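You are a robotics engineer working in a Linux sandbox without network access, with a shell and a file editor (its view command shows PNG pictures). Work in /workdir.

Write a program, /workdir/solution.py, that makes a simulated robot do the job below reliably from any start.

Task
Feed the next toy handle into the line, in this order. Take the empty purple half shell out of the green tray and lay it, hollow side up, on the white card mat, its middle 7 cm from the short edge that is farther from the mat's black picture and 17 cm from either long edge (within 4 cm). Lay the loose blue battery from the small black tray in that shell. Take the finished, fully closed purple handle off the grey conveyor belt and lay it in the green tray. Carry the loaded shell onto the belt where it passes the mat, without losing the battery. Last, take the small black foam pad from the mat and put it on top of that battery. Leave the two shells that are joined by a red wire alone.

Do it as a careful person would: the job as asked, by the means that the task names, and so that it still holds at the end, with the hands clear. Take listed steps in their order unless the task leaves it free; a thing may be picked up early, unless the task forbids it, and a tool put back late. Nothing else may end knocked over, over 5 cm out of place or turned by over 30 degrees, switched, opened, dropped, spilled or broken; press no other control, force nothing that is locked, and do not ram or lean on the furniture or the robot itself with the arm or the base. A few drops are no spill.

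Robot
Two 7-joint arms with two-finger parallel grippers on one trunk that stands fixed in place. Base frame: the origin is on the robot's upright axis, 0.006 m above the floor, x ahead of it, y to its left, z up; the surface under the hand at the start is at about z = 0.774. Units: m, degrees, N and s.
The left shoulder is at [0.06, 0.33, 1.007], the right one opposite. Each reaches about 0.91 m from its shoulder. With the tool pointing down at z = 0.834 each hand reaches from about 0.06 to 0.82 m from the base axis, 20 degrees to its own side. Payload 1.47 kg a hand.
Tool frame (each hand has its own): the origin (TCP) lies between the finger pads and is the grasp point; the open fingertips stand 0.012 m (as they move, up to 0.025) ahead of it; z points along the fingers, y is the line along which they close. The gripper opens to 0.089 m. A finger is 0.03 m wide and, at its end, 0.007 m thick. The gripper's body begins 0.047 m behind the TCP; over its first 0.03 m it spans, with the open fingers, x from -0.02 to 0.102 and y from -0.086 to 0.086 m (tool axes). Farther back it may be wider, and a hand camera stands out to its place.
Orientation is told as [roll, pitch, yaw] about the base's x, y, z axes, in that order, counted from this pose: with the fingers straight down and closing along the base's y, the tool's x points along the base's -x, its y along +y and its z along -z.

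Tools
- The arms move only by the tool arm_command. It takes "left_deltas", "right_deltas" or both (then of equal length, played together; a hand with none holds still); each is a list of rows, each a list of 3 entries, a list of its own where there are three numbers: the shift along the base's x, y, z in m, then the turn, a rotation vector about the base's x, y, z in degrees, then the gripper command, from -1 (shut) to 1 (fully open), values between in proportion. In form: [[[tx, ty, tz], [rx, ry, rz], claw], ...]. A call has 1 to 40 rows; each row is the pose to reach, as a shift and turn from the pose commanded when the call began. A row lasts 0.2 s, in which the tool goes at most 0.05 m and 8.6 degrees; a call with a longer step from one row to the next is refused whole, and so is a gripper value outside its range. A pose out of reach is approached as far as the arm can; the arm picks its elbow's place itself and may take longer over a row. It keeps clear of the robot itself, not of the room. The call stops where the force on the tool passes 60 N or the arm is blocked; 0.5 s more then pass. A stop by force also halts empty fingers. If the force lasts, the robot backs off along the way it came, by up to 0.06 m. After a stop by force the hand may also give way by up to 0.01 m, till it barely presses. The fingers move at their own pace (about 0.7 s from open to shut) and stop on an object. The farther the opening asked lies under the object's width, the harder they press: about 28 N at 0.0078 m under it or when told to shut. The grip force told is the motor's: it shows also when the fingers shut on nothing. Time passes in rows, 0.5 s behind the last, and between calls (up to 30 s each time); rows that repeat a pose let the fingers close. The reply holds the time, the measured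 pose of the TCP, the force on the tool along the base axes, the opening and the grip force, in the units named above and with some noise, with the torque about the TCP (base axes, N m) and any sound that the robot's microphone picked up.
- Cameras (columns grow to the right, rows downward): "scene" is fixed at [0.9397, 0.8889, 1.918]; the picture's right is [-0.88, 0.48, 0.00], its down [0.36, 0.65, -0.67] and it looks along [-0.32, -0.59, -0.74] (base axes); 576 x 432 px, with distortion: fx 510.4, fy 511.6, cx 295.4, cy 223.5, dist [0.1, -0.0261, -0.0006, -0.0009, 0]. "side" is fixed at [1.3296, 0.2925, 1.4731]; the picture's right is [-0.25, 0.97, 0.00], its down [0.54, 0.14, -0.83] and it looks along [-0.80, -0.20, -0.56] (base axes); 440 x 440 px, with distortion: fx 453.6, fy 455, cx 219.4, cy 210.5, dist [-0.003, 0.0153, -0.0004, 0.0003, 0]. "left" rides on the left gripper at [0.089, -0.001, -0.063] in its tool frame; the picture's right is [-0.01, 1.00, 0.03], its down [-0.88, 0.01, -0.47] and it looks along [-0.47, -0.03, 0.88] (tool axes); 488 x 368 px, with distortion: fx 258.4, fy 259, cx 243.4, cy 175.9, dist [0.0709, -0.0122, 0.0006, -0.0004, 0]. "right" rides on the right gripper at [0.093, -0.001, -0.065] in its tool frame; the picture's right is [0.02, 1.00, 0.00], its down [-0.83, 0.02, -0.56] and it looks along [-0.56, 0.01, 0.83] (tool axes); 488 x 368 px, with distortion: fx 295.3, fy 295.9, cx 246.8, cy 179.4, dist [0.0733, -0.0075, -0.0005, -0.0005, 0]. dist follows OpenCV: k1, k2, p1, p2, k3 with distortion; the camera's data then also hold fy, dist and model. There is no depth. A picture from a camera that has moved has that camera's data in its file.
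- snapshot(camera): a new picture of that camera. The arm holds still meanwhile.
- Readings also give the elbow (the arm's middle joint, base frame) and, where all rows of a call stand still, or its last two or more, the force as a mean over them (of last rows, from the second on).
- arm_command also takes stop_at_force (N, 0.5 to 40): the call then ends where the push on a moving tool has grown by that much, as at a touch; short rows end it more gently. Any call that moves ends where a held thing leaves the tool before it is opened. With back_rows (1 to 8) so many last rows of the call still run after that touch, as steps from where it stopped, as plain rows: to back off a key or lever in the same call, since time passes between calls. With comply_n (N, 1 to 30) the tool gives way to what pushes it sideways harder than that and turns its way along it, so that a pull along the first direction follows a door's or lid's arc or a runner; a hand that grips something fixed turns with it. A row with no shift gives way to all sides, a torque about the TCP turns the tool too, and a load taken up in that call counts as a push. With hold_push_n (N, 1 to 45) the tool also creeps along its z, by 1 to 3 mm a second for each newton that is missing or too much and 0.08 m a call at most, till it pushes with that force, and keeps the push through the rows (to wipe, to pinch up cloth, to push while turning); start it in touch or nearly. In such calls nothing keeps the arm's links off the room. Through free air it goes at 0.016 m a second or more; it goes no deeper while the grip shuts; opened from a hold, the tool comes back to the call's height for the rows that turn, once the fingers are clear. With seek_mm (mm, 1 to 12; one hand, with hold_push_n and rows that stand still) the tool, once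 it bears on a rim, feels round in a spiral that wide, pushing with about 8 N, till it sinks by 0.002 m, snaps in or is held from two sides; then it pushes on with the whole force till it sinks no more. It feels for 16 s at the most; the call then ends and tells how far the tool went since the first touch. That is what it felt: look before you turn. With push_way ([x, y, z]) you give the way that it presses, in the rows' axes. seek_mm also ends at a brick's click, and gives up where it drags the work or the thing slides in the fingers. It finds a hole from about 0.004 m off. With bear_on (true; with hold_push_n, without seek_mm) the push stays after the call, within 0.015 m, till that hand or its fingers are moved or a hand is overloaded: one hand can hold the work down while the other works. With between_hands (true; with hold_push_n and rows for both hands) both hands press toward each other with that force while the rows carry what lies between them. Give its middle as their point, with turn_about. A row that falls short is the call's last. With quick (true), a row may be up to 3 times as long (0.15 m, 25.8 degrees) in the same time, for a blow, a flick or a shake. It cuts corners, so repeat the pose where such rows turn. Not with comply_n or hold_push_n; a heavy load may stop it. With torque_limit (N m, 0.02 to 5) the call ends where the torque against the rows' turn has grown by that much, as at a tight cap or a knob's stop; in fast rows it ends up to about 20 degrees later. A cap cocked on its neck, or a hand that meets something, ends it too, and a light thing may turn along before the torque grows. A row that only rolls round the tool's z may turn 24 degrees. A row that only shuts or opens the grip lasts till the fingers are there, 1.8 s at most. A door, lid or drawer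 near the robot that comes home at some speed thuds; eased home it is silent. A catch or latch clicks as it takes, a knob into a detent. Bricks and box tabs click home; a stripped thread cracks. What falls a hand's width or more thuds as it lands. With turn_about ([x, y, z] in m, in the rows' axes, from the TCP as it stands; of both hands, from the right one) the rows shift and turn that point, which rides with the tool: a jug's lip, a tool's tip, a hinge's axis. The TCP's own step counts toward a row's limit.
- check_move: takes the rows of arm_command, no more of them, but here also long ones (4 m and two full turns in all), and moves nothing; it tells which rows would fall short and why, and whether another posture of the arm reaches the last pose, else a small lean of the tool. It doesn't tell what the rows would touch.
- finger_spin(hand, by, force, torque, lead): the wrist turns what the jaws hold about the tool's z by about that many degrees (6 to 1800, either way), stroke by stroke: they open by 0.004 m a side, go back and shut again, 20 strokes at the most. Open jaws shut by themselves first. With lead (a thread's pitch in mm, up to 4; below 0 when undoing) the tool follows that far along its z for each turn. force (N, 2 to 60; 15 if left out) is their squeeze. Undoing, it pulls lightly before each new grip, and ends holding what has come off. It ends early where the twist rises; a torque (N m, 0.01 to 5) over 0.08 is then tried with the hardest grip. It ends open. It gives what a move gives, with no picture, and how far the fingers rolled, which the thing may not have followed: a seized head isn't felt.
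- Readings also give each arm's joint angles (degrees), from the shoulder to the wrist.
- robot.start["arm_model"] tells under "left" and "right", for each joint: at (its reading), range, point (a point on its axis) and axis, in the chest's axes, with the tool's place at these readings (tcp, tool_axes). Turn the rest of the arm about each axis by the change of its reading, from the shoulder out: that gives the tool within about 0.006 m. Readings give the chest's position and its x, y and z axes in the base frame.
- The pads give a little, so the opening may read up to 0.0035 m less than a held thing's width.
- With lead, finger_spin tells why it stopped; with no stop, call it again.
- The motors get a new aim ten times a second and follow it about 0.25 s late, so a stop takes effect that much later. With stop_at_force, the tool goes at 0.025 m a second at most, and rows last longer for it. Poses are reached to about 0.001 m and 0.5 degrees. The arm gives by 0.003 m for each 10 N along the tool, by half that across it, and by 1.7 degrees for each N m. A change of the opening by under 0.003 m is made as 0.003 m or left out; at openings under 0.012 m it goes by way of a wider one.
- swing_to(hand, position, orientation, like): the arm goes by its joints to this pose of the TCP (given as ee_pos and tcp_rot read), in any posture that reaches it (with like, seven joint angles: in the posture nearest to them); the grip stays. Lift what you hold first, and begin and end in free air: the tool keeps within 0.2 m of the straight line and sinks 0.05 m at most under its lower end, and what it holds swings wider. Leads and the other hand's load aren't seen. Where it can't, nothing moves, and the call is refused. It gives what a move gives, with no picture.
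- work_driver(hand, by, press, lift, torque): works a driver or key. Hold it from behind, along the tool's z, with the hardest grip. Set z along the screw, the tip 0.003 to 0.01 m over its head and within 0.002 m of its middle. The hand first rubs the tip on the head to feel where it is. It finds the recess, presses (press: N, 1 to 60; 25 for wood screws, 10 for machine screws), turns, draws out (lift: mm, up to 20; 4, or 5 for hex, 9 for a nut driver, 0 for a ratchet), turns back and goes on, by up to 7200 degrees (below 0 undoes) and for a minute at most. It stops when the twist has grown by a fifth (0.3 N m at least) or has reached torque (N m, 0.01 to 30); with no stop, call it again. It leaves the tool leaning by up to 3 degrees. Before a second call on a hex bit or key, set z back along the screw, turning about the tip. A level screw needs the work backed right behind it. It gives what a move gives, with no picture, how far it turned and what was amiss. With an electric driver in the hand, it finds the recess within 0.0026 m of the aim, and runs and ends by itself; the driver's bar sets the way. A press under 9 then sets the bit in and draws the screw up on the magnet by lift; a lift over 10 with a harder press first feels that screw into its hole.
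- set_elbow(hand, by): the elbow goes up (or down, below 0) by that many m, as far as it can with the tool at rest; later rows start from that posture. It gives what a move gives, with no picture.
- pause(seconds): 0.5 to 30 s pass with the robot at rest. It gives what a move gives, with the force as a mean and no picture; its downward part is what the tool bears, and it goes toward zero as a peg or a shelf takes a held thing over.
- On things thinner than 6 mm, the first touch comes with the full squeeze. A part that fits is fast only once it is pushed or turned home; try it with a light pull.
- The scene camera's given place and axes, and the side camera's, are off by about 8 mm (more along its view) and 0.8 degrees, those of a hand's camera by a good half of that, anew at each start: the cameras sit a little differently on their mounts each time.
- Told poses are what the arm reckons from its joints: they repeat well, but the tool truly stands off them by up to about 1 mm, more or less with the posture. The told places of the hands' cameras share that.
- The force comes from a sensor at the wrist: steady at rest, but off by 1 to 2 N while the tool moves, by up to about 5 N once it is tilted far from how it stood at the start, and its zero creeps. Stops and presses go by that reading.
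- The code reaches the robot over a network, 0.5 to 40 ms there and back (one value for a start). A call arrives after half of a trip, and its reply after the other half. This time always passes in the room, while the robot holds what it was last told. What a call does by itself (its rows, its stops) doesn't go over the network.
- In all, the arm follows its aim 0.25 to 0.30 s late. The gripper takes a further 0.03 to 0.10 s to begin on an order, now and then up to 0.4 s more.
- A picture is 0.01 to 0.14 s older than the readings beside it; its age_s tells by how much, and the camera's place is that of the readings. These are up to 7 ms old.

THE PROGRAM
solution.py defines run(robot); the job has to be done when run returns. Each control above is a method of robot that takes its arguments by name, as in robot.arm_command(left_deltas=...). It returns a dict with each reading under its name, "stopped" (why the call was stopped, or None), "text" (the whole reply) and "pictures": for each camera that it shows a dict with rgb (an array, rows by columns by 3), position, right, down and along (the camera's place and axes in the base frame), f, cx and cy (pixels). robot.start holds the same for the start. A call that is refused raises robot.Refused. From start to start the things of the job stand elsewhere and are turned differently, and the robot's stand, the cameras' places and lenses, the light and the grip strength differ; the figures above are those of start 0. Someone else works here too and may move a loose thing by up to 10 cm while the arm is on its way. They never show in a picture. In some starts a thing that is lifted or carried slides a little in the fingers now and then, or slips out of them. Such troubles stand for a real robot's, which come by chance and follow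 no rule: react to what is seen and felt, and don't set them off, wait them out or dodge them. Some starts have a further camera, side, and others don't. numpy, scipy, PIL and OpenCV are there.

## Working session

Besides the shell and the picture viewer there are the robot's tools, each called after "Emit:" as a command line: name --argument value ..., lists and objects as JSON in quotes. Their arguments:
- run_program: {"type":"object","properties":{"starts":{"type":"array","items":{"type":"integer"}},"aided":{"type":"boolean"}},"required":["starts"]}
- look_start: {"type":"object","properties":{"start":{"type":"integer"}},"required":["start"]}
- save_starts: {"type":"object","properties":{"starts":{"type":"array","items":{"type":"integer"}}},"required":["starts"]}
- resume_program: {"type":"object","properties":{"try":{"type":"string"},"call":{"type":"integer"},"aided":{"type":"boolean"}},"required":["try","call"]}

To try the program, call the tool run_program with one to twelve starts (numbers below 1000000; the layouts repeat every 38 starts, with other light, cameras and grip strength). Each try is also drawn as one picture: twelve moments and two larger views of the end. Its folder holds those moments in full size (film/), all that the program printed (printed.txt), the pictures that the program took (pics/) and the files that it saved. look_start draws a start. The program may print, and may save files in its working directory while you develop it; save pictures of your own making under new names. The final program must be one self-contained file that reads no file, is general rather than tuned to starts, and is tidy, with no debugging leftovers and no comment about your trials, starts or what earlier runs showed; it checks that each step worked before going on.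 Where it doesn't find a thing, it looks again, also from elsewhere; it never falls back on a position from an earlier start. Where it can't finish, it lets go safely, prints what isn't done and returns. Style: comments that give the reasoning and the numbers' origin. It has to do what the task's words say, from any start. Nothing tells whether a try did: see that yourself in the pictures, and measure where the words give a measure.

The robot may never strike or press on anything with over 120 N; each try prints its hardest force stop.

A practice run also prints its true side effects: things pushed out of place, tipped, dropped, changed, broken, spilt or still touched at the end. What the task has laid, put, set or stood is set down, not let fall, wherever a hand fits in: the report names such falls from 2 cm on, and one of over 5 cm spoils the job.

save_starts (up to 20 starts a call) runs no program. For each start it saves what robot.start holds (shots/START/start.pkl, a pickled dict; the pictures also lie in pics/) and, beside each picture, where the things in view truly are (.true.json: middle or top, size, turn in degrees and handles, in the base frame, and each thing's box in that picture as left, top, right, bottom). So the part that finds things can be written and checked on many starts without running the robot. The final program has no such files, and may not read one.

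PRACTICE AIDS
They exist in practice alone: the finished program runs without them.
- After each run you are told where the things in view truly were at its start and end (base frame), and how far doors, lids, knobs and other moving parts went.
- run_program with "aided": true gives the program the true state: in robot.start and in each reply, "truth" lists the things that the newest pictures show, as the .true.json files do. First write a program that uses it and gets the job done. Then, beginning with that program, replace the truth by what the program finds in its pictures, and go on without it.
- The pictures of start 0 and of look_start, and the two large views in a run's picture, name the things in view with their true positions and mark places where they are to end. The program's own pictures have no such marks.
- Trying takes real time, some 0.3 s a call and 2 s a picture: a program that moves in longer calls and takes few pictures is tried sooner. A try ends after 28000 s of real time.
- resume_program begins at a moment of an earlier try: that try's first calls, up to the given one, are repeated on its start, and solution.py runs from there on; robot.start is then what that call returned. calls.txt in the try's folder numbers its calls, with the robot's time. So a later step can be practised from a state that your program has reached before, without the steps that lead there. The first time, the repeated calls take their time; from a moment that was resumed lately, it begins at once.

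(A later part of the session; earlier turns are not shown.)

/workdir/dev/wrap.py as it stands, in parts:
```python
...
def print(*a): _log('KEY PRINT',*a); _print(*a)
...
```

Emit:
run_program --starts '[15203,15205,15206,15208,15209,15211,15212,15214,15217,15220,15225,15234]'

```text
start 15203: the program ran to its end; ended at 280 s after 185 calls; force stops 0; side effects: none; picture: runs/045_start15203/film.png
truly, at the start (base frame, m): spare back shell middle [0.504, -0.349, 0.787], turned 105.0 degrees; card mat top [0.395, 0.255, 0.779], turned -85.0 degrees; spare battery middle [0.411, -0.058, 0.786], turned 112.0 degrees; finished handle number eleven middle [0.759, 0.14, 0.793], turned -58.0 degrees; shell tray top [0.503, -0.289, 0.779], turned 105.0 degrees; conveyor belt top [0.723, 0.229, 0.776], turned -87.0 degrees; foam pad middle [0.433, 0.351, 0.784]; toy handle number one power button middle [0.426, 0.184, 0.802], slid to -0.0 (shut 0.0, open 0.001); toy handle number one mode button middle [0.411, 0.182, 0.801], slid to -0.0 (shut 0.0, open 0.001); toy handle number one plus button middle [0.398, 0.18, 0.8], slid to -0.0 (shut 0.0, open 0.001); toy handle number one minus button middle [0.385, 0.178, 0.8], slid to -0.0 (shut 0.0, open 0.001); front shell middle [0.404, 0.181, 0.79], turned -82.0 degrees; battery middle [0.416, 0.228, 0.79], turned -78.0 degrees; battery lead middle [0.379, 0.2, 0.789]; toy handle number one middle [0.404, 0.225, 0.786], turned -78.0 degrees; wire tool rest middle [0.462, -0.137, 0.804], turned -78.0 degrees
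truly, at the end (base frame, m): spare back shell middle [0.716, 0.235, 0.784], turned 5.0 degrees; card mat top [0.395, 0.255, 0.779], turned -85.0 degrees; spare battery middle [0.715, 0.248, 0.785], turned 5.0 degrees; finished handle number eleven middle [0.507, -0.29, 0.796], turned -103.0 degrees; shell tray top [0.503, -0.289, 0.779], turned 105.0 degrees; conveyor belt top [0.723, 0.229, 0.776], turned -87.0 degrees; foam pad middle [0.713, 0.247, 0.798]; crumpled wad of tape middle [0.25, 0.519, 0.83], turned -15.0 degrees; round parts dish middle [0.369, 0.769, 0.835], turned -87.0 degrees; foam tray middle [0.38, 0.647, 0.803], turned -83.0 degrees; main switch middle [0.476, -0.637, 0.85], turned to 45.0 degrees (shut -45.0, open 45.0); direction switch middle [0.473, -0.587, 0.85], turned to -30.0 degrees (shut -30.0, open 30.0); speed dial middle [0.47, -0.537, 0.85], turned to 0.0 degrees (shut -90.0, open 90.0); flat strip of tape middle [0.253, 0.491, 0.779], turned -102.0 degrees; stop button middle [0.467, -0.482, 0.845], slid to -0.0 (shut 0.0, open 0.004); reset button middle [0.52, -0.514, 0.845], slid to -0.0 (shut 0.0, open 0.004)
truly, parts that move: toy handle number one power button slides from 0 (shut) to 1 (open) mm: -0 at the start, -0 to -0 on the way, -0 at the end; toy handle number one mode button slides from 0 (shut) to 1 (open) mm: -0 at the start, -0 to -0 on the way, -0 at the end; toy handle number one plus button slides from 0 (shut) to 1 (open) mm: -0 at the start, -0 to -0 on the way, -0 at the end; toy handle number one minus button slides from 0 (shut) to 1 (open) mm: -0 at the start, -0 to -0 on the way, -0 at the end; start button slides from 0 (shut) to 4 (open) mm: -0 at the start, -0 to -0 on the way, -0 at the end; stop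 button slides from 0 (shut) to 4 (open) mm: -0 at the start, -0 to -0 on the way, -0 at the end; main switch turns from -45 (shut) to 45 (open) degrees: 45 at the start, 45 to 45 on the way, 45 at the end; direction switch turns from -30 (shut) to 30 (open) degrees: -30 at the start, -30 to -30 on the way, -30 at the end
All steps are done.

start 15205: the program ran to its end; ended at 284 s after 184 calls; force stops 0; side effects: none; picture: runs/045_start15205/film.png
truly, at the start (base frame, m): spare back shell middle [0.324, -0.246, 0.791], turned -94.0 degrees; card mat top [0.404, 0.25, 0.783], turned -92.0 degrees; spare battery middle [0.391, -0.067, 0.79], turned -81.0 degrees; finished handle number eleven middle [0.733, 0.079, 0.797], turned -73.0 degrees; shell tray top [0.305, -0.304, 0.783], turned -94.0 degrees; conveyor belt top [0.726, 0.182, 0.78], turned -94.0 degrees; foam pad middle [0.454, 0.34, 0.788]; toy handle number one power button middle [0.426, 0.176, 0.806], slid to -0.0 (shut 0.0, open 0.001); toy handle number one mode button middle [0.411, 0.176, 0.805], slid to -0.0 (shut 0.0, open 0.001); wire tool rest middle [0.419, -0.163, 0.808], turned -95.0 degrees; toy handle number one plus button middle [0.397, 0.175, 0.804], slid to -0.0 (shut 0.0, open 0.001); toy handle number one minus button middle [0.384, 0.175, 0.804], slid to -0.0 (shut 0.0, open 0.001); front shell middle [0.404, 0.176, 0.794], turned -89.0 degrees; battery middle [0.421, 0.22, 0.794], turned -85.0 degrees; battery lead middle [0.382, 0.198, 0.793]; toy handle number one middle [0.41, 0.219, 0.79], turned -85.0 degrees
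truly, at the end (base frame, m): spare back shell middle [0.726, 0.239, 0.788], turned -3.0 degrees; card mat top [0.404, 0.25, 0.783], turned -92.0 degrees; spare battery middle [0.726, 0.251, 0.79], turned -3.0 degrees; finished handle number eleven middle [0.31, -0.305, 0.8], turned -94.0 degrees; shell tray top [0.305, -0.304, 0.783], turned -94.0 degrees; conveyor belt top [0.726, 0.182, 0.78], turned -94.0 degrees; foam pad middle [0.724, 0.252, 0.802]; main switch middle [0.371, -0.645, 0.854], turned to 45.0 degrees (shut -45.0, open 45.0); direction switch middle [0.374, -0.595, 0.854], turned to -30.0 degrees (shut -30.0, open 30.0); speed dial middle [0.377, -0.545, 0.854], turned to 0.0 degrees (shut -90.0, open 90.0); crumpled wad of tape middle [0.294, 0.53, 0.834], turned -22.0 degrees; stop button middle [0.381, -0.491, 0.849], slid to -0.0 (shut 0.0, open 0.004); reset button middle [0.43, -0.529, 0.849], slid to -0.0 (shut 0.0, open 0.004); round parts dish middle [0.444, 0.763, 0.839], turned -94.0 degrees; foam tray middle [0.439, 0.641, 0.807], turned -91.0 degrees; start button middle [0.384, -0.451, 0.849], slid to -0.0 (shut 0.0, open 0.004)
truly, parts that move: toy handle number one power button slides from 0 (shut) to 1 (open) mm: -0 at the start, -0 to -0 on the way, -0 at the end; toy handle number one mode button slides from 0 (shut) to 1 (open) mm: -0 at the start, -0 to -0 on the way, -0 at the end; toy handle number one plus button slides from 0 (shut) to 1 (open) mm: -0 at the start, -0 to -0 on the way, -0 at the end; toy handle number one minus button slides from 0 (shut) to 1 (open) mm: -0 at the start, -0 to -0 on the way, -0 at the end; start button slides from 0 (shut) to 4 (open) mm: -0 at the start, -0 to -0 on the way, -0 at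 the end; stop button slides from 0 (shut) to 4 (open) mm: -0 at the start, -0 to -0 on the way, -0 at the end; reset button slides from 0 (shut) to 4 (open) mm: -0 at the start, -0 to -0 on the way, -0 at the end; speed dial turns from -90 (shut) to 90 (open) degrees: 0 at the start, 0 to 0 on the way, 0 at the end
All steps are done.

start 15206: the program ran to its end; ended at 288 s after 184 calls; force stops 0; side effects: none; picture: runs/045_start15206/film.png
truly, at the start (base frame, m): spare back shell middle [0.419, -0.383, 0.79], turned 75.0 degrees; card mat top [0.442, 0.228, 0.782], turned -94.0 degrees; spare battery middle [0.408, -0.07, 0.789], turned 79.0 degrees; finished handle number eleven middle [0.762, 0.058, 0.797], turned -75.0 degrees; shell tray top [0.449, -0.33, 0.782], turned 75.0 degrees; conveyor belt top [0.761, 0.15, 0.78], turned -96.0 degrees; foam pad middle [0.494, 0.316, 0.788]; shell tray middle [0.449, -0.33, 0.803], turned 75.0 degrees; start button middle [0.399, -0.472, 0.848], slid to -0.0 (shut 0.0, open 0.004); stop button middle [0.395, -0.512, 0.848], slid to -0.0 (shut 0.0, open 0.004); wire tool rest middle [0.442, -0.171, 0.807], turned -94.0 degrees; reset button middle [0.442, -0.552, 0.848], slid to -0.0 (shut 0.0, open 0.004); speed dial middle [0.389, -0.567, 0.853], turned to 0.0 degrees (shut -90.0, open 90.0); toy handle number one minus button middle [0.419, 0.153, 0.803], slid to -0.0 (shut 0.0, open 0.001); toy handle number one plus button middle [0.432, 0.153, 0.804], slid to -0.0 (shut 0.0, open 0.001); toy handle number one mode button middle [0.446, 0.153, 0.804], slid to -0.0 (shut 0.0, open 0.001)
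truly, at the end (base frame, m): spare back shell middle [0.734, 0.259, 0.787], turned 176.0 degrees; card mat top [0.442, 0.228, 0.782], turned -94.0 degrees; spare battery middle [0.734, 0.249, 0.789], turned 176.0 degrees; finished handle number eleven middle [0.452, -0.332, 0.8], turned -133.0 degrees; shell tray top [0.449, -0.33, 0.782], turned 75.0 degrees; conveyor belt top [0.761, 0.15, 0.78], turned -96.0 degrees; foam pad middle [0.735, 0.244, 0.801]; main switch middle [0.379, -0.666, 0.853], turned to 45.0 degrees (shut -45.0, open 45.0); direction switch middle [0.384, -0.616, 0.853], turned to -30.0 degrees (shut -30.0, open 30.0); speed dial middle [0.389, -0.567, 0.853], turned to 0.0 degrees (shut -90.0, open 90.0); emergency stop knob middle [0.431, -0.666, 0.864], slid to 0.0 (shut 0.0, open 0.008); crumpled wad of tape middle [0.34, 0.511, 0.833], turned -24.0 degrees; stop button middle [0.395, -0.512, 0.848], slid to -0.0 (shut 0.0, open 0.004); reset button middle [0.442, -0.552, 0.848], slid to -0.0 (shut 0.0, open 0.004); start button middle [0.399, -0.472, 0.848], slid to -0.0 (shut 0.0, open 0.004); round parts dish middle [0.497, 0.739, 0.839], turned -96.0 degrees
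truly, parts that move: start button slides from 0 (shut) to 4 (open) mm: -0 at the start, -0 to -0 on the way, -0 at the end; stop button slides from 0 (shut) to 4 (open) mm: -0 at the start, -0 to -0 on the way, -0 at the end; reset button slides from 0 (shut) to 4 (open) mm: -0 at the start, -0 to -0 on the way, -0 at the end; speed dial turns from -90 (shut) to 90 (open) degrees: 0 at the start, 0 to 0 on the way, 0 at the end; toy handle number one minus button slides from 0 (shut) to 1 (open) mm: -0 at the start, -0 to -0 on the way, -0 at the end; toy handle number one plus button slides from 0 (shut) to 1 (open) mm: -0 at the start, -0 to -0 on the way, -0 at the end; toy handle number one mode button slides from 0 (shut) to 1 (open) mm: -0 at the start, -0 to -0 on the way, -0 at the end; toy handle number one power button slides from 0 (shut) to 1 (open) mm: -0 at the start, -0 to -0 on the way, -0 at the end
All steps are done.

start 15208: the program ran to its end; ended at 269 s after 172 calls; force stops 0; side effects: none; picture: runs/045_start15208/film.png
truly, at the start (base frame, m): spare back shell middle [0.436, -0.234, 0.793], turned -95.0 degrees; card mat top [0.434, 0.255, 0.785], turned -91.0 degrees; spare battery middle [0.413, -0.063, 0.792], turned 91.0 degrees; finished handle number eleven middle [0.763, 0.088, 0.799], turned -58.0 degrees; shell tray top [0.417, -0.292, 0.785], turned -95.0 degrees; conveyor belt top [0.757, 0.193, 0.782], turned -93.0 degrees; foam pad middle [0.482, 0.346, 0.791]; toy handle number one plus button middle [0.429, 0.18, 0.807], slid to -0.0 (shut 0.0, open 0.001); toy handle number one minus button middle [0.416, 0.18, 0.806], slid to -0.0 (shut 0.0, open 0.001); toy handle number one mode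 button middle [0.442, 0.181, 0.807], slid to -0.0 (shut 0.0, open 0.001); toy handle number one power button middle [0.458, 0.181, 0.808], slid to -0.0 (shut 0.0, open 0.001); front shell middle [0.435, 0.18, 0.796], turned -88.0 degrees; battery lead middle [0.413, 0.202, 0.795]; wire tool rest middle [0.45, -0.145, 0.81], turned -92.0 degrees; battery middle [0.452, 0.225, 0.796], turned -84.0 degrees; toy handle number one middle [0.44, 0.224, 0.792], turned -84.0 degrees
truly, at the end (base frame, m): spare back shell middle [0.735, 0.301, 0.79], turned -1.0 degrees; card mat top [0.434, 0.255, 0.785], turned -91.0 degrees; spare battery middle [0.735, 0.312, 0.792], turned 179.0 degrees; finished handle number eleven middle [0.422, -0.283, 0.802], turned -96.0 degrees; shell tray top [0.417, -0.292, 0.785], turned -95.0 degrees; conveyor belt top [0.757, 0.193, 0.782], turned -93.0 degrees; foam pad middle [0.733, 0.315, 0.804]; main switch middle [0.418, -0.641, 0.856], turned to 45.0 degrees (shut -45.0, open 45.0); direction switch middle [0.42, -0.591, 0.856], turned to -30.0 degrees (shut -30.0, open 30.0); crumpled wad of tape middle [0.319, 0.533, 0.836], turned -21.0 degrees; emergency stop knob middle [0.469, -0.638, 0.867], slid to 0.0 (shut 0.0, open 0.008); speed dial middle [0.423, -0.541, 0.856], turned to 0.0 degrees (shut -90.0, open 90.0); stop button middle [0.425, -0.486, 0.851], slid to -0.0 (shut 0.0, open 0.004); round parts dish middle [0.464, 0.769, 0.842], turned -93.0 degrees; flat strip of tape middle [0.319, 0.505, 0.785], turned -108.0 degrees; reset button middle [0.475, -0.523, 0.851], slid to -0.0 (shut 0.0, open 0.004)
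truly, parts that move: toy handle number one plus button slides from 0 (shut) to 1 (open) mm: -0 at the start, -0 to -0 on the way, -0 at the end; toy handle number one minus button slides from 0 (shut) to 1 (open) mm: -0 at the start, -0 to -0 on the way, -0 at the end; toy handle number one mode button slides from 0 (shut) to 1 (open) mm: -0 at the start, -0 to -0 on the way, -0 at the end; toy handle number one power button slides from 0 (shut) to 1 (open) mm: -0 at the start, -0 to -0 on the way, -0 at the end; start button slides from 0 (shut) to 4 (open) mm: -0 at the start, -0 to -0 on the way, -0 at the end; stop button slides from 0 (shut) to 4 (open) mm: -0 at the start, -0 to -0 on the way, -0 at the end; reset button slides from 0 (shut) to 4 (open) mm: -0 at the start, -0 to -0 on the way, -0 at the end; main switch turns from -45 (shut) to 45 (open) degrees: 45 at the start, 45 to 45 on the way, 45 at the end
All steps are done.

start 15209: the program ran to its end; ended at 264 s after 172 calls; force stops 0; side effects: none; picture: runs/045_start15209/film.png
truly, at the start (base frame, m): spare back shell middle [0.391, -0.276, 0.79], turned -94.0 degrees; card mat top [0.431, 0.215, 0.782], turned -91.0 degrees; spare battery middle [0.405, -0.104, 0.79], turned 103.0 degrees; finished handle number eleven middle [0.758, 0.052, 0.797], turned -77.0 degrees; shell tray top [0.372, -0.333, 0.783], turned -94.0 degrees; conveyor belt top [0.754, 0.155, 0.78], turned -93.0 degrees; foam pad middle [0.478, 0.306, 0.788]; wire tool rest middle [0.459, -0.187, 0.808], turned -94.0 degrees; small parts tray middle [0.437, -0.105, 0.79], turned -92.0 degrees; shell tray middle [0.372, -0.333, 0.803], turned -94.0 degrees; toy handle number one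 mode button middle [0.439, 0.141, 0.805], slid to -0.0 (shut 0.0, open 0.001); toy handle number one power button middle [0.454, 0.141, 0.805], slid to -0.0 (shut 0.0, open 0.001); toy handle number one plus button middle [0.426, 0.14, 0.804], slid to -0.0 (shut 0.0, open 0.001); toy handle number one minus button middle [0.412, 0.14, 0.804], slid to -0.0 (shut 0.0, open 0.001); front shell middle [0.432, 0.14, 0.794], turned -88.0 degrees; battery middle [0.448, 0.185, 0.794], turned -84.0 degrees
truly, at the end (base frame, m): spare back shell middle [0.733, 0.262, 0.787], turned -1.0 degrees; card mat top [0.431, 0.215, 0.782], turned -91.0 degrees; spare battery middle [0.734, 0.274, 0.789], turned 179.0 degrees; finished handle number eleven middle [0.376, -0.335, 0.8], turned -108.0 degrees; shell tray top [0.372, -0.333, 0.783], turned -94.0 degrees; conveyor belt top [0.754, 0.155, 0.78], turned -93.0 degrees; foam pad middle [0.732, 0.276, 0.802]; main switch middle [0.418, -0.681, 0.854], turned to 45.0 degrees (shut -45.0, open 45.0); direction switch middle [0.42, -0.631, 0.854], turned to -30.0 degrees (shut -30.0, open 30.0); speed dial middle [0.422, -0.581, 0.854], turned to 0.0 degrees (shut -90.0, open 90.0); emergency stop knob middle [0.469, -0.678, 0.864], slid to 0.0 (shut 0.0, open 0.008); crumpled wad of tape middle [0.314, 0.492, 0.834], turned -21.0 degrees; stop button middle [0.425, -0.526, 0.848], slid to -0.0 (shut 0.0, open 0.004); round parts dish middle [0.458, 0.729, 0.839], turned -93.0 degrees; reset button middle [0.474, -0.563, 0.848], slid to -0.0 (shut 0.0, open 0.004); start button middle [0.426, -0.486, 0.848], slid to -0.0 (shut 0.0, open 0.004)
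truly, parts that move: toy handle number one mode button slides from 0 (shut) to 1 (open) mm: -0 at the start, -0 to -0 on the way, -0 at the end; toy handle number one power button slides from 0 (shut) to 1 (open) mm: -0 at the start, -0 to -0 on the way, -0 at the end; toy handle number one plus button slides from 0 (shut) to 1 (open) mm: -0 at the start, -0 to -0 on the way, -0 at the end; toy handle number one minus button slides from 0 (shut) to 1 (open) mm: -0 at the start, -0 to -0 on the way, -0 at the end; start button slides from 0 (shut) to 4 (open) mm: -0 at the start, -0 to -0 on the way, -0 at the end; stop button slides from 0 (shut) to 4 (open) mm: -0 at the start, -0 to -0 on the way, -0 at the end; main switch turns from -45 (shut) to 45 (open) degrees: 45 at the start, 45 to 45 on the way, 45 at the end; direction switch turns from -30 (shut) to 30 (open) degrees: -30 at the start, -30 to -30 on the way, -30 at the end
All steps are done.

start 15211: the program ran to its end; ended at 304 s after 194 calls; force stops 0; side effects: none; picture: runs/045_start15211/film.png
truly, at the start (base frame, m): spare back shell middle [0.377, -0.22, 0.794], turned -83.0 degrees; card mat top [0.376, 0.278, 0.786], turned -83.0 degrees; spare battery middle [0.391, -0.027, 0.793], turned -78.0 degrees; finished handle number eleven middle [0.724, 0.164, 0.8], turned -54.0 degrees; shell tray top [0.369, -0.28, 0.786], turned -83.0 degrees; conveyor belt top [0.704, 0.262, 0.783], turned -85.0 degrees; foam pad middle [0.411, 0.375, 0.791]; toy handle number one power button middle [0.41, 0.208, 0.809], slid to -0.0 (shut 0.0, open 0.001); toy handle number one mode button middle [0.394, 0.205, 0.808], slid to -0.0 (shut 0.0, open 0.001); toy handle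 number one plus button middle [0.381, 0.203, 0.808], slid to -0.0 (shut 0.0, open 0.001); toy handle number one minus button middle [0.368, 0.201, 0.807], slid to -0.0 (shut 0.0, open 0.001); front shell middle [0.387, 0.204, 0.797], turned -80.0 degrees; battery middle [0.398, 0.251, 0.797], turned -76.0 degrees; battery lead middle [0.362, 0.223, 0.796]; toy handle number one middle [0.386, 0.248, 0.793], turned -76.0 degrees; wire tool rest middle [0.455, -0.122, 0.811], turned -80.0 degrees
truly, at the end (base frame, m): spare back shell middle [0.702, 0.267, 0.791], turned -173.0 degrees; card mat top [0.376, 0.278, 0.786], turned -83.0 degrees; spare battery middle [0.702, 0.256, 0.793], turned -174.0 degrees; finished handle number eleven middle [0.374, -0.28, 0.803], turned -83.0 degrees; shell tray top [0.369, -0.28, 0.786], turned -83.0 degrees; conveyor belt top [0.704, 0.262, 0.783], turned -85.0 degrees; foam pad middle [0.705, 0.25, 0.805]; crumpled wad of tape middle [0.223, 0.537, 0.837], turned -13.0 degrees; round parts dish middle [0.334, 0.791, 0.843], turned -85.0 degrees; foam tray middle [0.349, 0.669, 0.81], turned -82.0 degrees; main switch middle [0.485, -0.611, 0.857], turned to 45.0 degrees (shut -45.0, open 45.0); direction switch middle [0.48, -0.562, 0.857], turned to -30.0 degrees (shut -30.0, open 30.0); flat strip of tape middle [0.227, 0.509, 0.786], turned -100.0 degrees; speed dial middle [0.476, -0.512, 0.857], turned to 0.0 degrees (shut -90.0, open 90.0); emergency stop knob middle [0.535, -0.602, 0.868], slid to 0.0 (shut 0.0, open 0.008); stop button middle [0.471, -0.457, 0.852], slid to -0.0 (shut 0.0, open 0.004)
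truly, parts that move: toy handle number one power button slides from 0 (shut) to 1 (open) mm: -0 at the start, -0 to -0 on the way, -0 at the end; toy handle number one mode button slides from 0 (shut) to 1 (open) mm: -0 at the start, -0 to -0 on the way, -0 at the end; toy handle number one plus button slides from 0 (shut) to 1 (open) mm: -0 at the start, -0 to -0 on the way, -0 at the end; toy handle number one minus button slides from 0 (shut) to 1 (open) mm: -0 at the start, -0 to -0 on the way, -0 at the end; start button slides from 0 (shut) to 4 (open) mm: -0 at the start, -0 to -0 on the way, -0 at the end; stop button slides from 0 (shut) to 4 (open) mm: -0 at the start, -0 to -0 on the way, -0 at the end; reset button slides from 0 (shut) to 4 (open) mm: -0 at the start, -0 to -0 on the way, -0 at the end; main switch turns from -45 (shut) to 45 (open) degrees: 45 at the start, 45 to 45 on the way, 45 at the end
All steps are done.

start 15212: the program ran to its end; ended at 287 s after 187 calls; force stops 0; side effects: none; picture: runs/045_start15212/film.png
truly, at the start (base frame, m): spare back shell middle [0.411, -0.355, 0.797], turned 87.0 degrees; card mat top [0.384, 0.241, 0.789], turned -89.0 degrees; spare battery middle [0.384, -0.059, 0.797], turned 85.0 degrees; finished handle number eleven middle [0.73, 0.081, 0.804], turned -78.0 degrees; shell tray top [0.429, -0.297, 0.789], turned 87.0 degrees; conveyor belt top [0.709, 0.193, 0.787], turned -90.0 degrees; foam pad middle [0.428, 0.334, 0.795]; shell tray middle [0.429, -0.297, 0.81], turned 87.0 degrees; toy handle number one plus button middle [0.382, 0.166, 0.811], slid to -0.0 (shut 0.0, open 0.001); toy handle number one mode button middle [0.395, 0.167, 0.811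], slid to -0.0 (shut 0.0, open 0.001); toy handle number one minus button middle [0.369, 0.165, 0.81], slid to -0.0 (shut 0.0, open 0.001); wire tool rest middle [0.421, -0.155, 0.814], turned -88.0 degrees; toy handle number one power button middle [0.41, 0.168, 0.812], slid to -0.0 (shut 0.0, open 0.001); start button middle [0.406, -0.46, 0.855], slid to -0.0 (shut 0.0, open 0.004); front shell middle [0.388, 0.167, 0.801], turned -86.0 degrees; battery lead middle [0.365, 0.188, 0.799]
truly, at the end (base frame, m): spare back shell middle [0.704, 0.199, 0.794], turned 2.0 degrees; card mat top [0.384, 0.241, 0.789], turned -89.0 degrees; spare battery middle [0.704, 0.21, 0.796], turned 2.0 degrees; finished handle number eleven middle [0.434, -0.299, 0.807], turned -108.0 degrees; shell tray top [0.429, -0.297, 0.789], turned 87.0 degrees; conveyor belt top [0.709, 0.193, 0.787], turned -90.0 degrees; foam pad middle [0.703, 0.214, 0.809]; main switch middle [0.404, -0.655, 0.86], turned to 45.0 degrees (shut -45.0, open 45.0); direction switch middle [0.405, -0.605, 0.86], turned to -30.0 degrees (shut -30.0, open 30.0); speed dial middle [0.405, -0.555, 0.86], turned to 0.0 degrees (shut -90.0, open 90.0); crumpled wad of tape middle [0.257, 0.514, 0.84], turned -18.0 degrees; emergency stop knob middle [0.455, -0.65, 0.871], slid to 0.0 (shut 0.0, open 0.008); round parts dish middle [0.393, 0.756, 0.846], turned -90.0 degrees; foam tray middle [0.396, 0.633, 0.813], turned -87.0 degrees; stop button middle [0.405, -0.5, 0.855], slid to -0.0 (shut 0.0, open 0.004); reset button middle [0.456, -0.535, 0.855], slid to -0.0 (shut 0.0, open 0.004)
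truly, parts that move: toy handle number one plus button slides from 0 (shut) to 1 (open) mm: -0 at the start, -0 to -0 on the way, -0 at the end; toy handle number one mode button slides from 0 (shut) to 1 (open) mm: -0 at the start, -0 to -0 on the way, -0 at the end; toy handle number one minus button slides from 0 (shut) to 1 (open) mm: -0 at the start, -0 to -0 on the way, -0 at the end; toy handle number one power button slides from 0 (shut) to 1 (open) mm: -0 at the start, -0 to -0 on the way, -0 at the end; start button slides from 0 (shut) to 4 (open) mm: -0 at the start, -0 to -0 on the way, -0 at the end; stop button slides from 0 (shut) to 4 (open) mm: -0 at the start, -0 to -0 on the way, -0 at the end; reset button slides from 0 (shut) to 4 (open) mm: -0 at the start, -0 to -0 on the way, -0 at the end; speed dial turns from -90 (shut) to 90 (open) degrees: 0 at the start, 0 to 0 on the way, 0 at the end
All steps are done.

start 15214: the program ran to its end; ended at 297 s after 186 calls; force stops 0; side effects: none; picture: runs/045_start15214/film.png
truly, at the start (base frame, m): spare back shell middle [0.449, -0.33, 0.794], turned 102.0 degrees; card mat top [0.366, 0.272, 0.786], turned -83.0 degrees; spare battery middle [0.393, -0.035, 0.793], turned 94.0 degrees; finished handle number eleven middle [0.722, 0.161, 0.8], turned -67.0 degrees; shell tray top [0.451, -0.269, 0.786], turned 102.0 degrees; conveyor belt top [0.694, 0.253, 0.783], turned -85.0 degrees; foam pad middle [0.401, 0.368, 0.791]; toy handle number one power button middle [0.398, 0.201, 0.809], slid to -0.0 (shut 0.0, open 0.001); toy handle number one mode button middle [0.383, 0.199, 0.808], slid to -0.0 (shut 0.0, open 0.001); toy handle number one plus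 button middle [0.37, 0.197, 0.808], slid to -0.0 (shut 0.0, open 0.001); toy handle number one minus button middle [0.357, 0.194, 0.807], slid to -0.0 (shut 0.0, open 0.001); front shell middle [0.376, 0.198, 0.797], turned -80.0 degrees; battery middle [0.387, 0.244, 0.797], turned -76.0 degrees; battery lead middle [0.351, 0.216, 0.796]; toy handle number one middle [0.375, 0.242, 0.793], turned -76.0 degrees; wire tool rest middle [0.436, -0.119, 0.811], turned -80.0 degrees
truly, at the end (base frame, m): spare back shell middle [0.691, 0.258, 0.791], turned 7.0 degrees; card mat top [0.366, 0.272, 0.786], turned -83.0 degrees; spare battery middle [0.689, 0.269, 0.792], turned 7.0 degrees; finished handle number eleven middle [0.455, -0.26, 0.803], turned -91.0 degrees; shell tray top [0.451, -0.269, 0.786], turned 102.0 degrees; conveyor belt top [0.694, 0.253, 0.783], turned -85.0 degrees; foam pad middle [0.687, 0.27, 0.805]; crumpled wad of tape middle [0.215, 0.532, 0.837], turned -13.0 degrees; round parts dish middle [0.328, 0.784, 0.843], turned -85.0 degrees; foam tray middle [0.342, 0.663, 0.81], turned -82.0 degrees; main switch middle [0.466, -0.619, 0.857], turned to 45.0 degrees (shut -45.0, open 45.0); direction switch middle [0.462, -0.569, 0.857], turned to -30.0 degrees (shut -30.0, open 30.0); speed dial middle [0.458, -0.519, 0.857], turned to 0.0 degrees (shut -90.0, open 90.0); emergency stop knob middle [0.517, -0.61, 0.868], slid to 0.0 (shut 0.0, open 0.008); flat strip of tape middle [0.218, 0.504, 0.786], turned -100.0 degrees; stop button middle [0.453, -0.464, 0.852], slid to -0.0 (shut 0.0, open 0.004)
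truly, parts that move: toy handle number one power button slides from 0 (shut) to 1 (open) mm: -0 at the start, -0 to -0 on the way, -0 at the end; toy handle number one mode button slides from 0 (shut) to 1 (open) mm: -0 at the start, -0 to -0 on the way, -0 at the end; toy handle number one plus button slides from 0 (shut) to 1 (open) mm: -0 at the start, -0 to -0 on the way, -0 at the end; toy handle number one minus button slides from 0 (shut) to 1 (open) mm: -0 at the start, -0 to -0 on the way, -0 at the end; start button slides from 0 (shut) to 4 (open) mm: -0 at the start, -0 to -0 on the way, -0 at the end; stop button slides from 0 (shut) to 4 (open) mm: -0 at the start, -0 to -0 on the way, -0 at the end; reset button slides from 0 (shut) to 4 (open) mm: -0 at the start, -0 to -0 on the way, -0 at the end; main switch turns from -45 (shut) to 45 (open) degrees: 45 at the start, 45 to 45 on the way, 45 at the end
All steps are done.

start 15217: the program ran to its end; ended at 280 s after 184 calls; force stops 0; side effects: none; picture: runs/045_start15217/film.png
truly, at the start (base frame, m): spare back shell middle [0.357, -0.384, 0.78], turned 89.0 degrees; card mat top [0.401, 0.212, 0.772], turned -91.0 degrees; spare battery middle [0.382, -0.093, 0.78], turned -91.0 degrees; finished handle number eleven middle [0.744, 0.065, 0.787], turned -48.0 degrees; shell tray top [0.373, -0.326, 0.773], turned 89.0 degrees; conveyor belt top [0.723, 0.151, 0.77], turned -93.0 degrees; foam pad middle [0.448, 0.303, 0.778]; shell tray middle [0.373, -0.326, 0.793], turned 89.0 degrees; start button middle [0.394, -0.489, 0.838], slid to -0.0 (shut 0.0, open 0.004); wire tool rest middle [0.422, -0.186, 0.798], turned -91.0 degrees; toy handle number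 one plus button middle [0.395, 0.137, 0.794], slid to -0.0 (shut 0.0, open 0.001); toy handle number one minus button middle [0.382, 0.137, 0.794], slid to -0.0 (shut 0.0, open 0.001); toy handle number one mode button middle [0.409, 0.138, 0.795], slid to -0.0 (shut 0.0, open 0.001); toy handle number one power button middle [0.424, 0.138, 0.795], slid to -0.0 (shut 0.0, open 0.001); stop button middle [0.392, -0.529, 0.838], slid to -0.0 (shut 0.0, open 0.004); front shell middle [0.402, 0.137, 0.784], turned -88.0 degrees
truly, at the end (base frame, m): spare back shell middle [0.717, 0.156, 0.777], turned -1.0 degrees; card mat top [0.401, 0.212, 0.772], turned -91.0 degrees; spare battery middle [0.716, 0.166, 0.779], turned 179.0 degrees; finished handle number eleven middle [0.376, -0.327, 0.79], turned -91.0 degrees; shell tray top [0.373, -0.326, 0.773], turned 89.0 degrees; conveyor belt top [0.723, 0.151, 0.77], turned -93.0 degrees; foam pad middle [0.714, 0.169, 0.792]; direction switch middle [0.387, -0.634, 0.844], turned to -30.0 degrees (shut -30.0, open 30.0); main switch middle [0.385, -0.684, 0.844], turned to 45.0 degrees (shut -45.0, open 45.0); speed dial middle [0.39, -0.584, 0.844], turned to 0.0 degrees (shut -90.0, open 90.0); emergency stop knob middle [0.436, -0.681, 0.854], slid to 0.0 (shut 0.0, open 0.008); stop button middle [0.392, -0.529, 0.838], slid to -0.0 (shut 0.0, open 0.004); crumpled wad of tape middle [0.285, 0.49, 0.824], turned -21.0 degrees; round parts dish middle [0.43, 0.725, 0.829], turned -93.0 degrees; start button middle [0.394, -0.489, 0.838], slid to -0.0 (shut 0.0, open 0.004); foam tray middle [0.428, 0.603, 0.796], turned -90.0 degrees
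truly, parts that move: start button slides from 0 (shut) to 4 (open) mm: -0 at the start, -0 to -0 on the way, -0 at the end; toy handle number one plus button slides from 0 (shut) to 1 (open) mm: -0 at the start, -0 to -0 on the way, -0 at the end; toy handle number one minus button slides from 0 (shut) to 1 (open) mm: -0 at the start, -0 to -0 on the way, -0 at the end; toy handle number one mode button slides from 0 (shut) to 1 (open) mm: -0 at the start, -0 to -0 on the way, -0 at the end; toy handle number one power button slides from 0 (shut) to 1 (open) mm: -0 at the start, -0 to -0 on the way, -0 at the end; stop button slides from 0 (shut) to 4 (open) mm: -0 at the start, -0 to -0 on the way, -0 at the end; speed dial turns from -90 (shut) to 90 (open) degrees: 0 at the start, 0 to 0 on the way, 0 at the end; direction switch turns from -30 (shut) to 30 (open) degrees: -30 at the start, -30 to -30 on the way, -30 at the end
All steps are done.

start 15220: the program ran to its end; ended at 289 s after 185 calls; force stops 0; side effects: none; picture: runs/045_start15220/film.png
truly, at the start (base frame, m): spare back shell middle [0.341, -0.372, 0.78], turned 93.0 degrees; card mat top [0.415, 0.227, 0.772], turned -85.0 degrees; spare battery middle [0.427, -0.089, 0.779], turned 135.0 degrees; finished handle number eleven middle [0.783, 0.097, 0.786], turned -52.0 degrees; shell tray top [0.353, -0.313, 0.772], turned 93.0 degrees; conveyor belt top [0.743, 0.2, 0.769], turned -87.0 degrees; foam pad middle [0.453, 0.322, 0.778]; toy handle number one power button middle [0.446, 0.156, 0.795], slid to -0.0 (shut 0.0, open 0.001); toy handle number one mode button middle [0.431, 0.154, 0.794], slid to -0.0 (shut 0.0, open 0.001); toy handle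 number one plus button middle [0.418, 0.152, 0.794], slid to -0.0 (shut 0.0, open 0.001); toy handle number one minus button middle [0.405, 0.15, 0.793], slid to -0.0 (shut 0.0, open 0.001); shell tray middle [0.353, -0.313, 0.793], turned 93.0 degrees; front shell middle [0.424, 0.153, 0.783], turned -82.0 degrees; battery lead middle [0.399, 0.172, 0.782]; battery middle [0.436, 0.199, 0.783], turned -78.0 degrees; wire tool rest middle [0.478, -0.167, 0.797], turned -85.0 degrees
truly, at the end (base frame, m): spare back shell middle [0.732, 0.257, 0.777], turned -175.0 degrees; card mat top [0.415, 0.227, 0.772], turned -85.0 degrees; spare battery middle [0.734, 0.245, 0.779], turned -175.0 degrees; finished handle number eleven middle [0.358, -0.316, 0.789], turned -115.0 degrees; shell tray top [0.353, -0.313, 0.772], turned 93.0 degrees; conveyor belt top [0.743, 0.2, 0.769], turned -87.0 degrees; foam pad middle [0.737, 0.24, 0.791]; round parts dish middle [0.389, 0.741, 0.829], turned -87.0 degrees; crumpled wad of tape middle [0.27, 0.491, 0.823], turned -15.0 degrees; foam tray middle [0.4, 0.619, 0.796], turned -84.0 degrees; direction switch middle [0.492, -0.616, 0.843], turned to -30.0 degrees (shut -30.0, open 30.0); main switch middle [0.495, -0.666, 0.843], turned to 45.0 degrees (shut -45.0, open 45.0); speed dial middle [0.489, -0.566, 0.843], turned to 0.0 degrees (shut -90.0, open 90.0); stop button middle [0.486, -0.511, 0.838], slid to -0.0 (shut 0.0, open 0.004); emergency stop knob middle [0.546, -0.658, 0.854], slid to 0.0 (shut 0.0, open 0.008); flat strip of tape middle [0.273, 0.463, 0.772], turned -102.0 degrees
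truly, parts that move: toy handle number one power button slides from 0 (shut) to 1 (open) mm: -0 at the start, -0 to -0 on the way, -0 at the end; toy handle number one mode button slides from 0 (shut) to 1 (open) mm: -0 at the start, -0 to -0 on the way, -0 at the end; toy handle number one plus button slides from 0 (shut) to 1 (open) mm: -0 at the start, -0 to -0 on the way, -0 at the end; toy handle number one minus button slides from 0 (shut) to 1 (open) mm: -0 at the start, -0 to -0 on the way, -0 at the end; start button slides from 0 (shut) to 4 (open) mm: -0 at the start, -0 to -0 on the way, -0 at the end; stop button slides from 0 (shut) to 4 (open) mm: -0 at the start, -0 to -0 on the way, -0 at the end; reset button slides from 0 (shut) to 4 (open) mm: -0 at the start, -0 to -0 on the way, -0 at the end; speed dial turns from -90 (shut) to 90 (open) degrees: 0 at the start, 0 to 0 on the way, 0 at the end
All steps are done.

start 15225: the program ran to its end; ended at 272 s after 174 calls; force stops 0; side effects: none; picture: runs/045_start15225/film.png
truly, at the start (base frame, m): spare back shell middle [0.479, -0.389, 0.791], turned 93.0 degrees; card mat top [0.409, 0.226, 0.783], turned -82.0 degrees; spare battery middle [0.447, -0.086, 0.79], turned 104.0 degrees; finished handle number eleven middle [0.78, 0.121, 0.797], turned -32.0 degrees; shell tray top [0.491, -0.329, 0.783], turned 93.0 degrees; conveyor belt top [0.737, 0.216, 0.78], turned -84.0 degrees; foam pad middle [0.442, 0.323, 0.788]; start button middle [0.513, -0.467, 0.849], slid to -0.0 (shut 0.0, open 0.004); shell tray middle [0.491, -0.329, 0.804], turned 93.0 degrees; stop button middle [0.517, -0.507, 0.849], slid to -0.0 (shut 0.0, open 0.004); wire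 tool rest middle [0.488, -0.168, 0.808], turned -90.0 degrees; reset button middle [0.572, -0.536, 0.849], slid to -0.0 (shut 0.0, open 0.004); toy handle number one minus button middle [0.402, 0.149, 0.804], slid to -0.0 (shut 0.0, open 0.001); toy handle number one plus button middle [0.415, 0.151, 0.804], slid to -0.0 (shut 0.0, open 0.001); speed dial middle [0.523, -0.562, 0.854], turned to 0.0 degrees (shut -90.0, open 90.0); toy handle number one mode button middle [0.428, 0.154, 0.805], slid to -0.0 (shut 0.0, open 0.001)
truly, at the end (base frame, m): spare back shell middle [0.727, 0.273, 0.788], turned -172.0 degrees; card mat top [0.409, 0.226, 0.783], turned -82.0 degrees; spare battery middle [0.729, 0.263, 0.789], turned -172.0 degrees; finished handle number eleven middle [0.494, -0.328, 0.8], turned -73.0 degrees; shell tray top [0.491, -0.329, 0.783], turned 93.0 degrees; conveyor belt top [0.737, 0.216, 0.78], turned -84.0 degrees; foam pad middle [0.731, 0.257, 0.802]; round parts dish middle [0.357, 0.738, 0.839], turned -84.0 degrees; foam tray middle [0.374, 0.617, 0.807], turned -81.0 degrees; crumpled wad of tape middle [0.25, 0.482, 0.834], turned -12.0 degrees; direction switch middle [0.529, -0.611, 0.854], turned to -30.0 degrees (shut -30.0, open 30.0); speed dial middle [0.523, -0.562, 0.854], turned to 0.0 degrees (shut -90.0, open 90.0); flat strip of tape middle [0.255, 0.454, 0.783], turned -99.0 degrees; foam tray middle [0.335, 0.865, 0.807], turned -81.0 degrees; stop button middle [0.517, -0.507, 0.849], slid to -0.0 (shut 0.0, open 0.004); front shell middle [0.331, 0.916, 0.82], turned -78.0 degrees
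truly, parts that move: start button slides from 0 (shut) to 4 (open) mm: -0 at the start, -0 to -0 on the way, -0 at the end; stop button slides from 0 (shut) to 4 (open) mm: -0 at the start, -0 to -0 on the way, -0 at the end; reset button slides from 0 (shut) to 4 (open) mm: -0 at the start, -0 to -0 on the way, -0 at the end; toy handle number one minus button slides from 0 (shut) to 1 (open) mm: -0 at the start, -0 to -0 on the way, -0 at the end; toy handle number one plus button slides from 0 (shut) to 1 (open) mm: -0 at the start, -0 to -0 on the way, -0 at the end; speed dial turns from -90 (shut) to 90 (open) degrees: 0 at the start, 0 to 0 on the way, 0 at the end; toy handle number one mode button slides from 0 (shut) to 1 (open) mm: -0 at the start, -0 to -0 on the way, -0 at the end; toy handle number one power button slides from 0 (shut) to 1 (open) mm: -0 at the start, -0 to -0 on the way, -0 at the end
All steps are done.

start 15234: the program ran to its end; ended at 282 s after 185 calls; force stops 0; side effects: none; picture: runs/045_start15234/film.png
truly, at the start (base frame, m): spare back shell middle [0.491, -0.221, 0.794], turned -91.0 degrees; card mat top [0.386, 0.275, 0.786], turned -82.0 degrees; spare battery middle [0.412, -0.031, 0.793], turned -60.0 degrees; finished handle number eleven middle [0.74, 0.159, 0.8], turned -60.0 degrees; shell tray top [0.476, -0.279, 0.786], turned -91.0 degrees; conveyor belt top [0.714, 0.261, 0.783], turned -84.0 degrees; foam pad middle [0.42, 0.372, 0.792]; toy handle number one power button middle [0.42, 0.205, 0.809], slid to -0.0 (shut 0.0, open 0.001); toy handle number one mode button middle [0.405, 0.202, 0.808], slid to -0.0 (shut 0.0, open 0.001); toy handle number one plus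 button middle [0.392, 0.2, 0.808], slid to -0.0 (shut 0.0, open 0.001); toy handle number one minus button middle [0.379, 0.197, 0.807], slid to -0.0 (shut 0.0, open 0.001); front shell middle [0.398, 0.201, 0.797], turned -79.0 degrees; battery middle [0.408, 0.248, 0.797], turned -75.0 degrees; battery lead middle [0.372, 0.219, 0.796]; toy handle number one middle [0.396, 0.245, 0.793], turned -75.0 degrees; crumpled wad of tape middle [0.303, 0.01, 0.787], turned -122.0 degrees
truly, at the end (base frame, m): spare back shell middle [0.71, 0.267, 0.791], turned 8.0 degrees; card mat top [0.386, 0.275, 0.786], turned -82.0 degrees; spare battery middle [0.709, 0.277, 0.793], turned 8.0 degrees; finished handle number eleven middle [0.48, -0.269, 0.803], turned -104.0 degrees; shell tray top [0.476, -0.279, 0.786], turned -91.0 degrees; conveyor belt top [0.714, 0.261, 0.783], turned -84.0 degrees; foam pad middle [0.706, 0.281, 0.805]; crumpled wad of tape middle [0.231, 0.533, 0.837], turned -12.0 degrees; round parts dish middle [0.34, 0.787, 0.843], turned -84.0 degrees; foam tray middle [0.356, 0.666, 0.81], turned -81.0 degrees; main switch middle [0.501, -0.614, 0.857], turned to 45.0 degrees (shut -45.0, open 45.0); direction switch middle [0.496, -0.564, 0.857], turned to -30.0 degrees (shut -30.0, open 30.0); flat strip of tape middle [0.235, 0.505, 0.786], turned -99.0 degrees; speed dial middle [0.491, -0.514, 0.857], turned to 0.0 degrees (shut -90.0, open 90.0); emergency stop knob middle [0.551, -0.604, 0.868], slid to 0.0 (shut 0.0, open 0.008); stop button middle [0.486, -0.46, 0.852], slid to -0.0 (shut 0.0, open 0.004)
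truly, parts that move: toy handle number one power button slides from 0 (shut) to 1 (open) mm: -0 at the start, -0 to -0 on the way, -0 at the end; toy handle number one mode button slides from 0 (shut) to 1 (open) mm: -0 at the start, -0 to -0 on the way, -0 at the end; toy handle number one plus button slides from 0 (shut) to 1 (open) mm: -0 at the start, -0 to -0 on the way, -0 at the end; toy handle number one minus button slides from 0 (shut) to 1 (open) mm: -0 at the start, -0 to -0 on the way, -0 at the end; start button slides from 0 (shut) to 4 (open) mm: -0 at the start, -0 to -0 on the way, -0 at the end; stop button slides from 0 (shut) to 4 (open) mm: -0 at the start, -0 to -0 on the way, -0 at the end; main switch turns from -45 (shut) to 45 (open) degrees: 45 at the start, 45 to 45 on the way, 45 at the end; direction switch turns from -30 (shut) to 30 (open) degrees: -30 at the start, -30 to -30 on the way, -30 at the end
All steps are done.
```

```bash
cd /workdir && ls runs | tail -15 && ls runs/045_start15211 && cat runs/045_start15211/printed.txt && python3 -c "import ast;ast.parse(open('solution.py').read());print('ok')" && wc -l solution.py && grep -nE "open\(|pickle|truth|imwrite|\.save\(" solution.py
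```

```text
044_start11423
044_start11433
044_start7602
045_start15203
045_start15205
045_start15206
045_start15208
045_start15209
045_start15211
045_start15212
045_start15214
045_start15217
045_start15220
045_start15225
045_start15234
calls.txt
film
film.png
pics
printed.txt
solution.py
All steps are done.
ok
1285 solution.py
```

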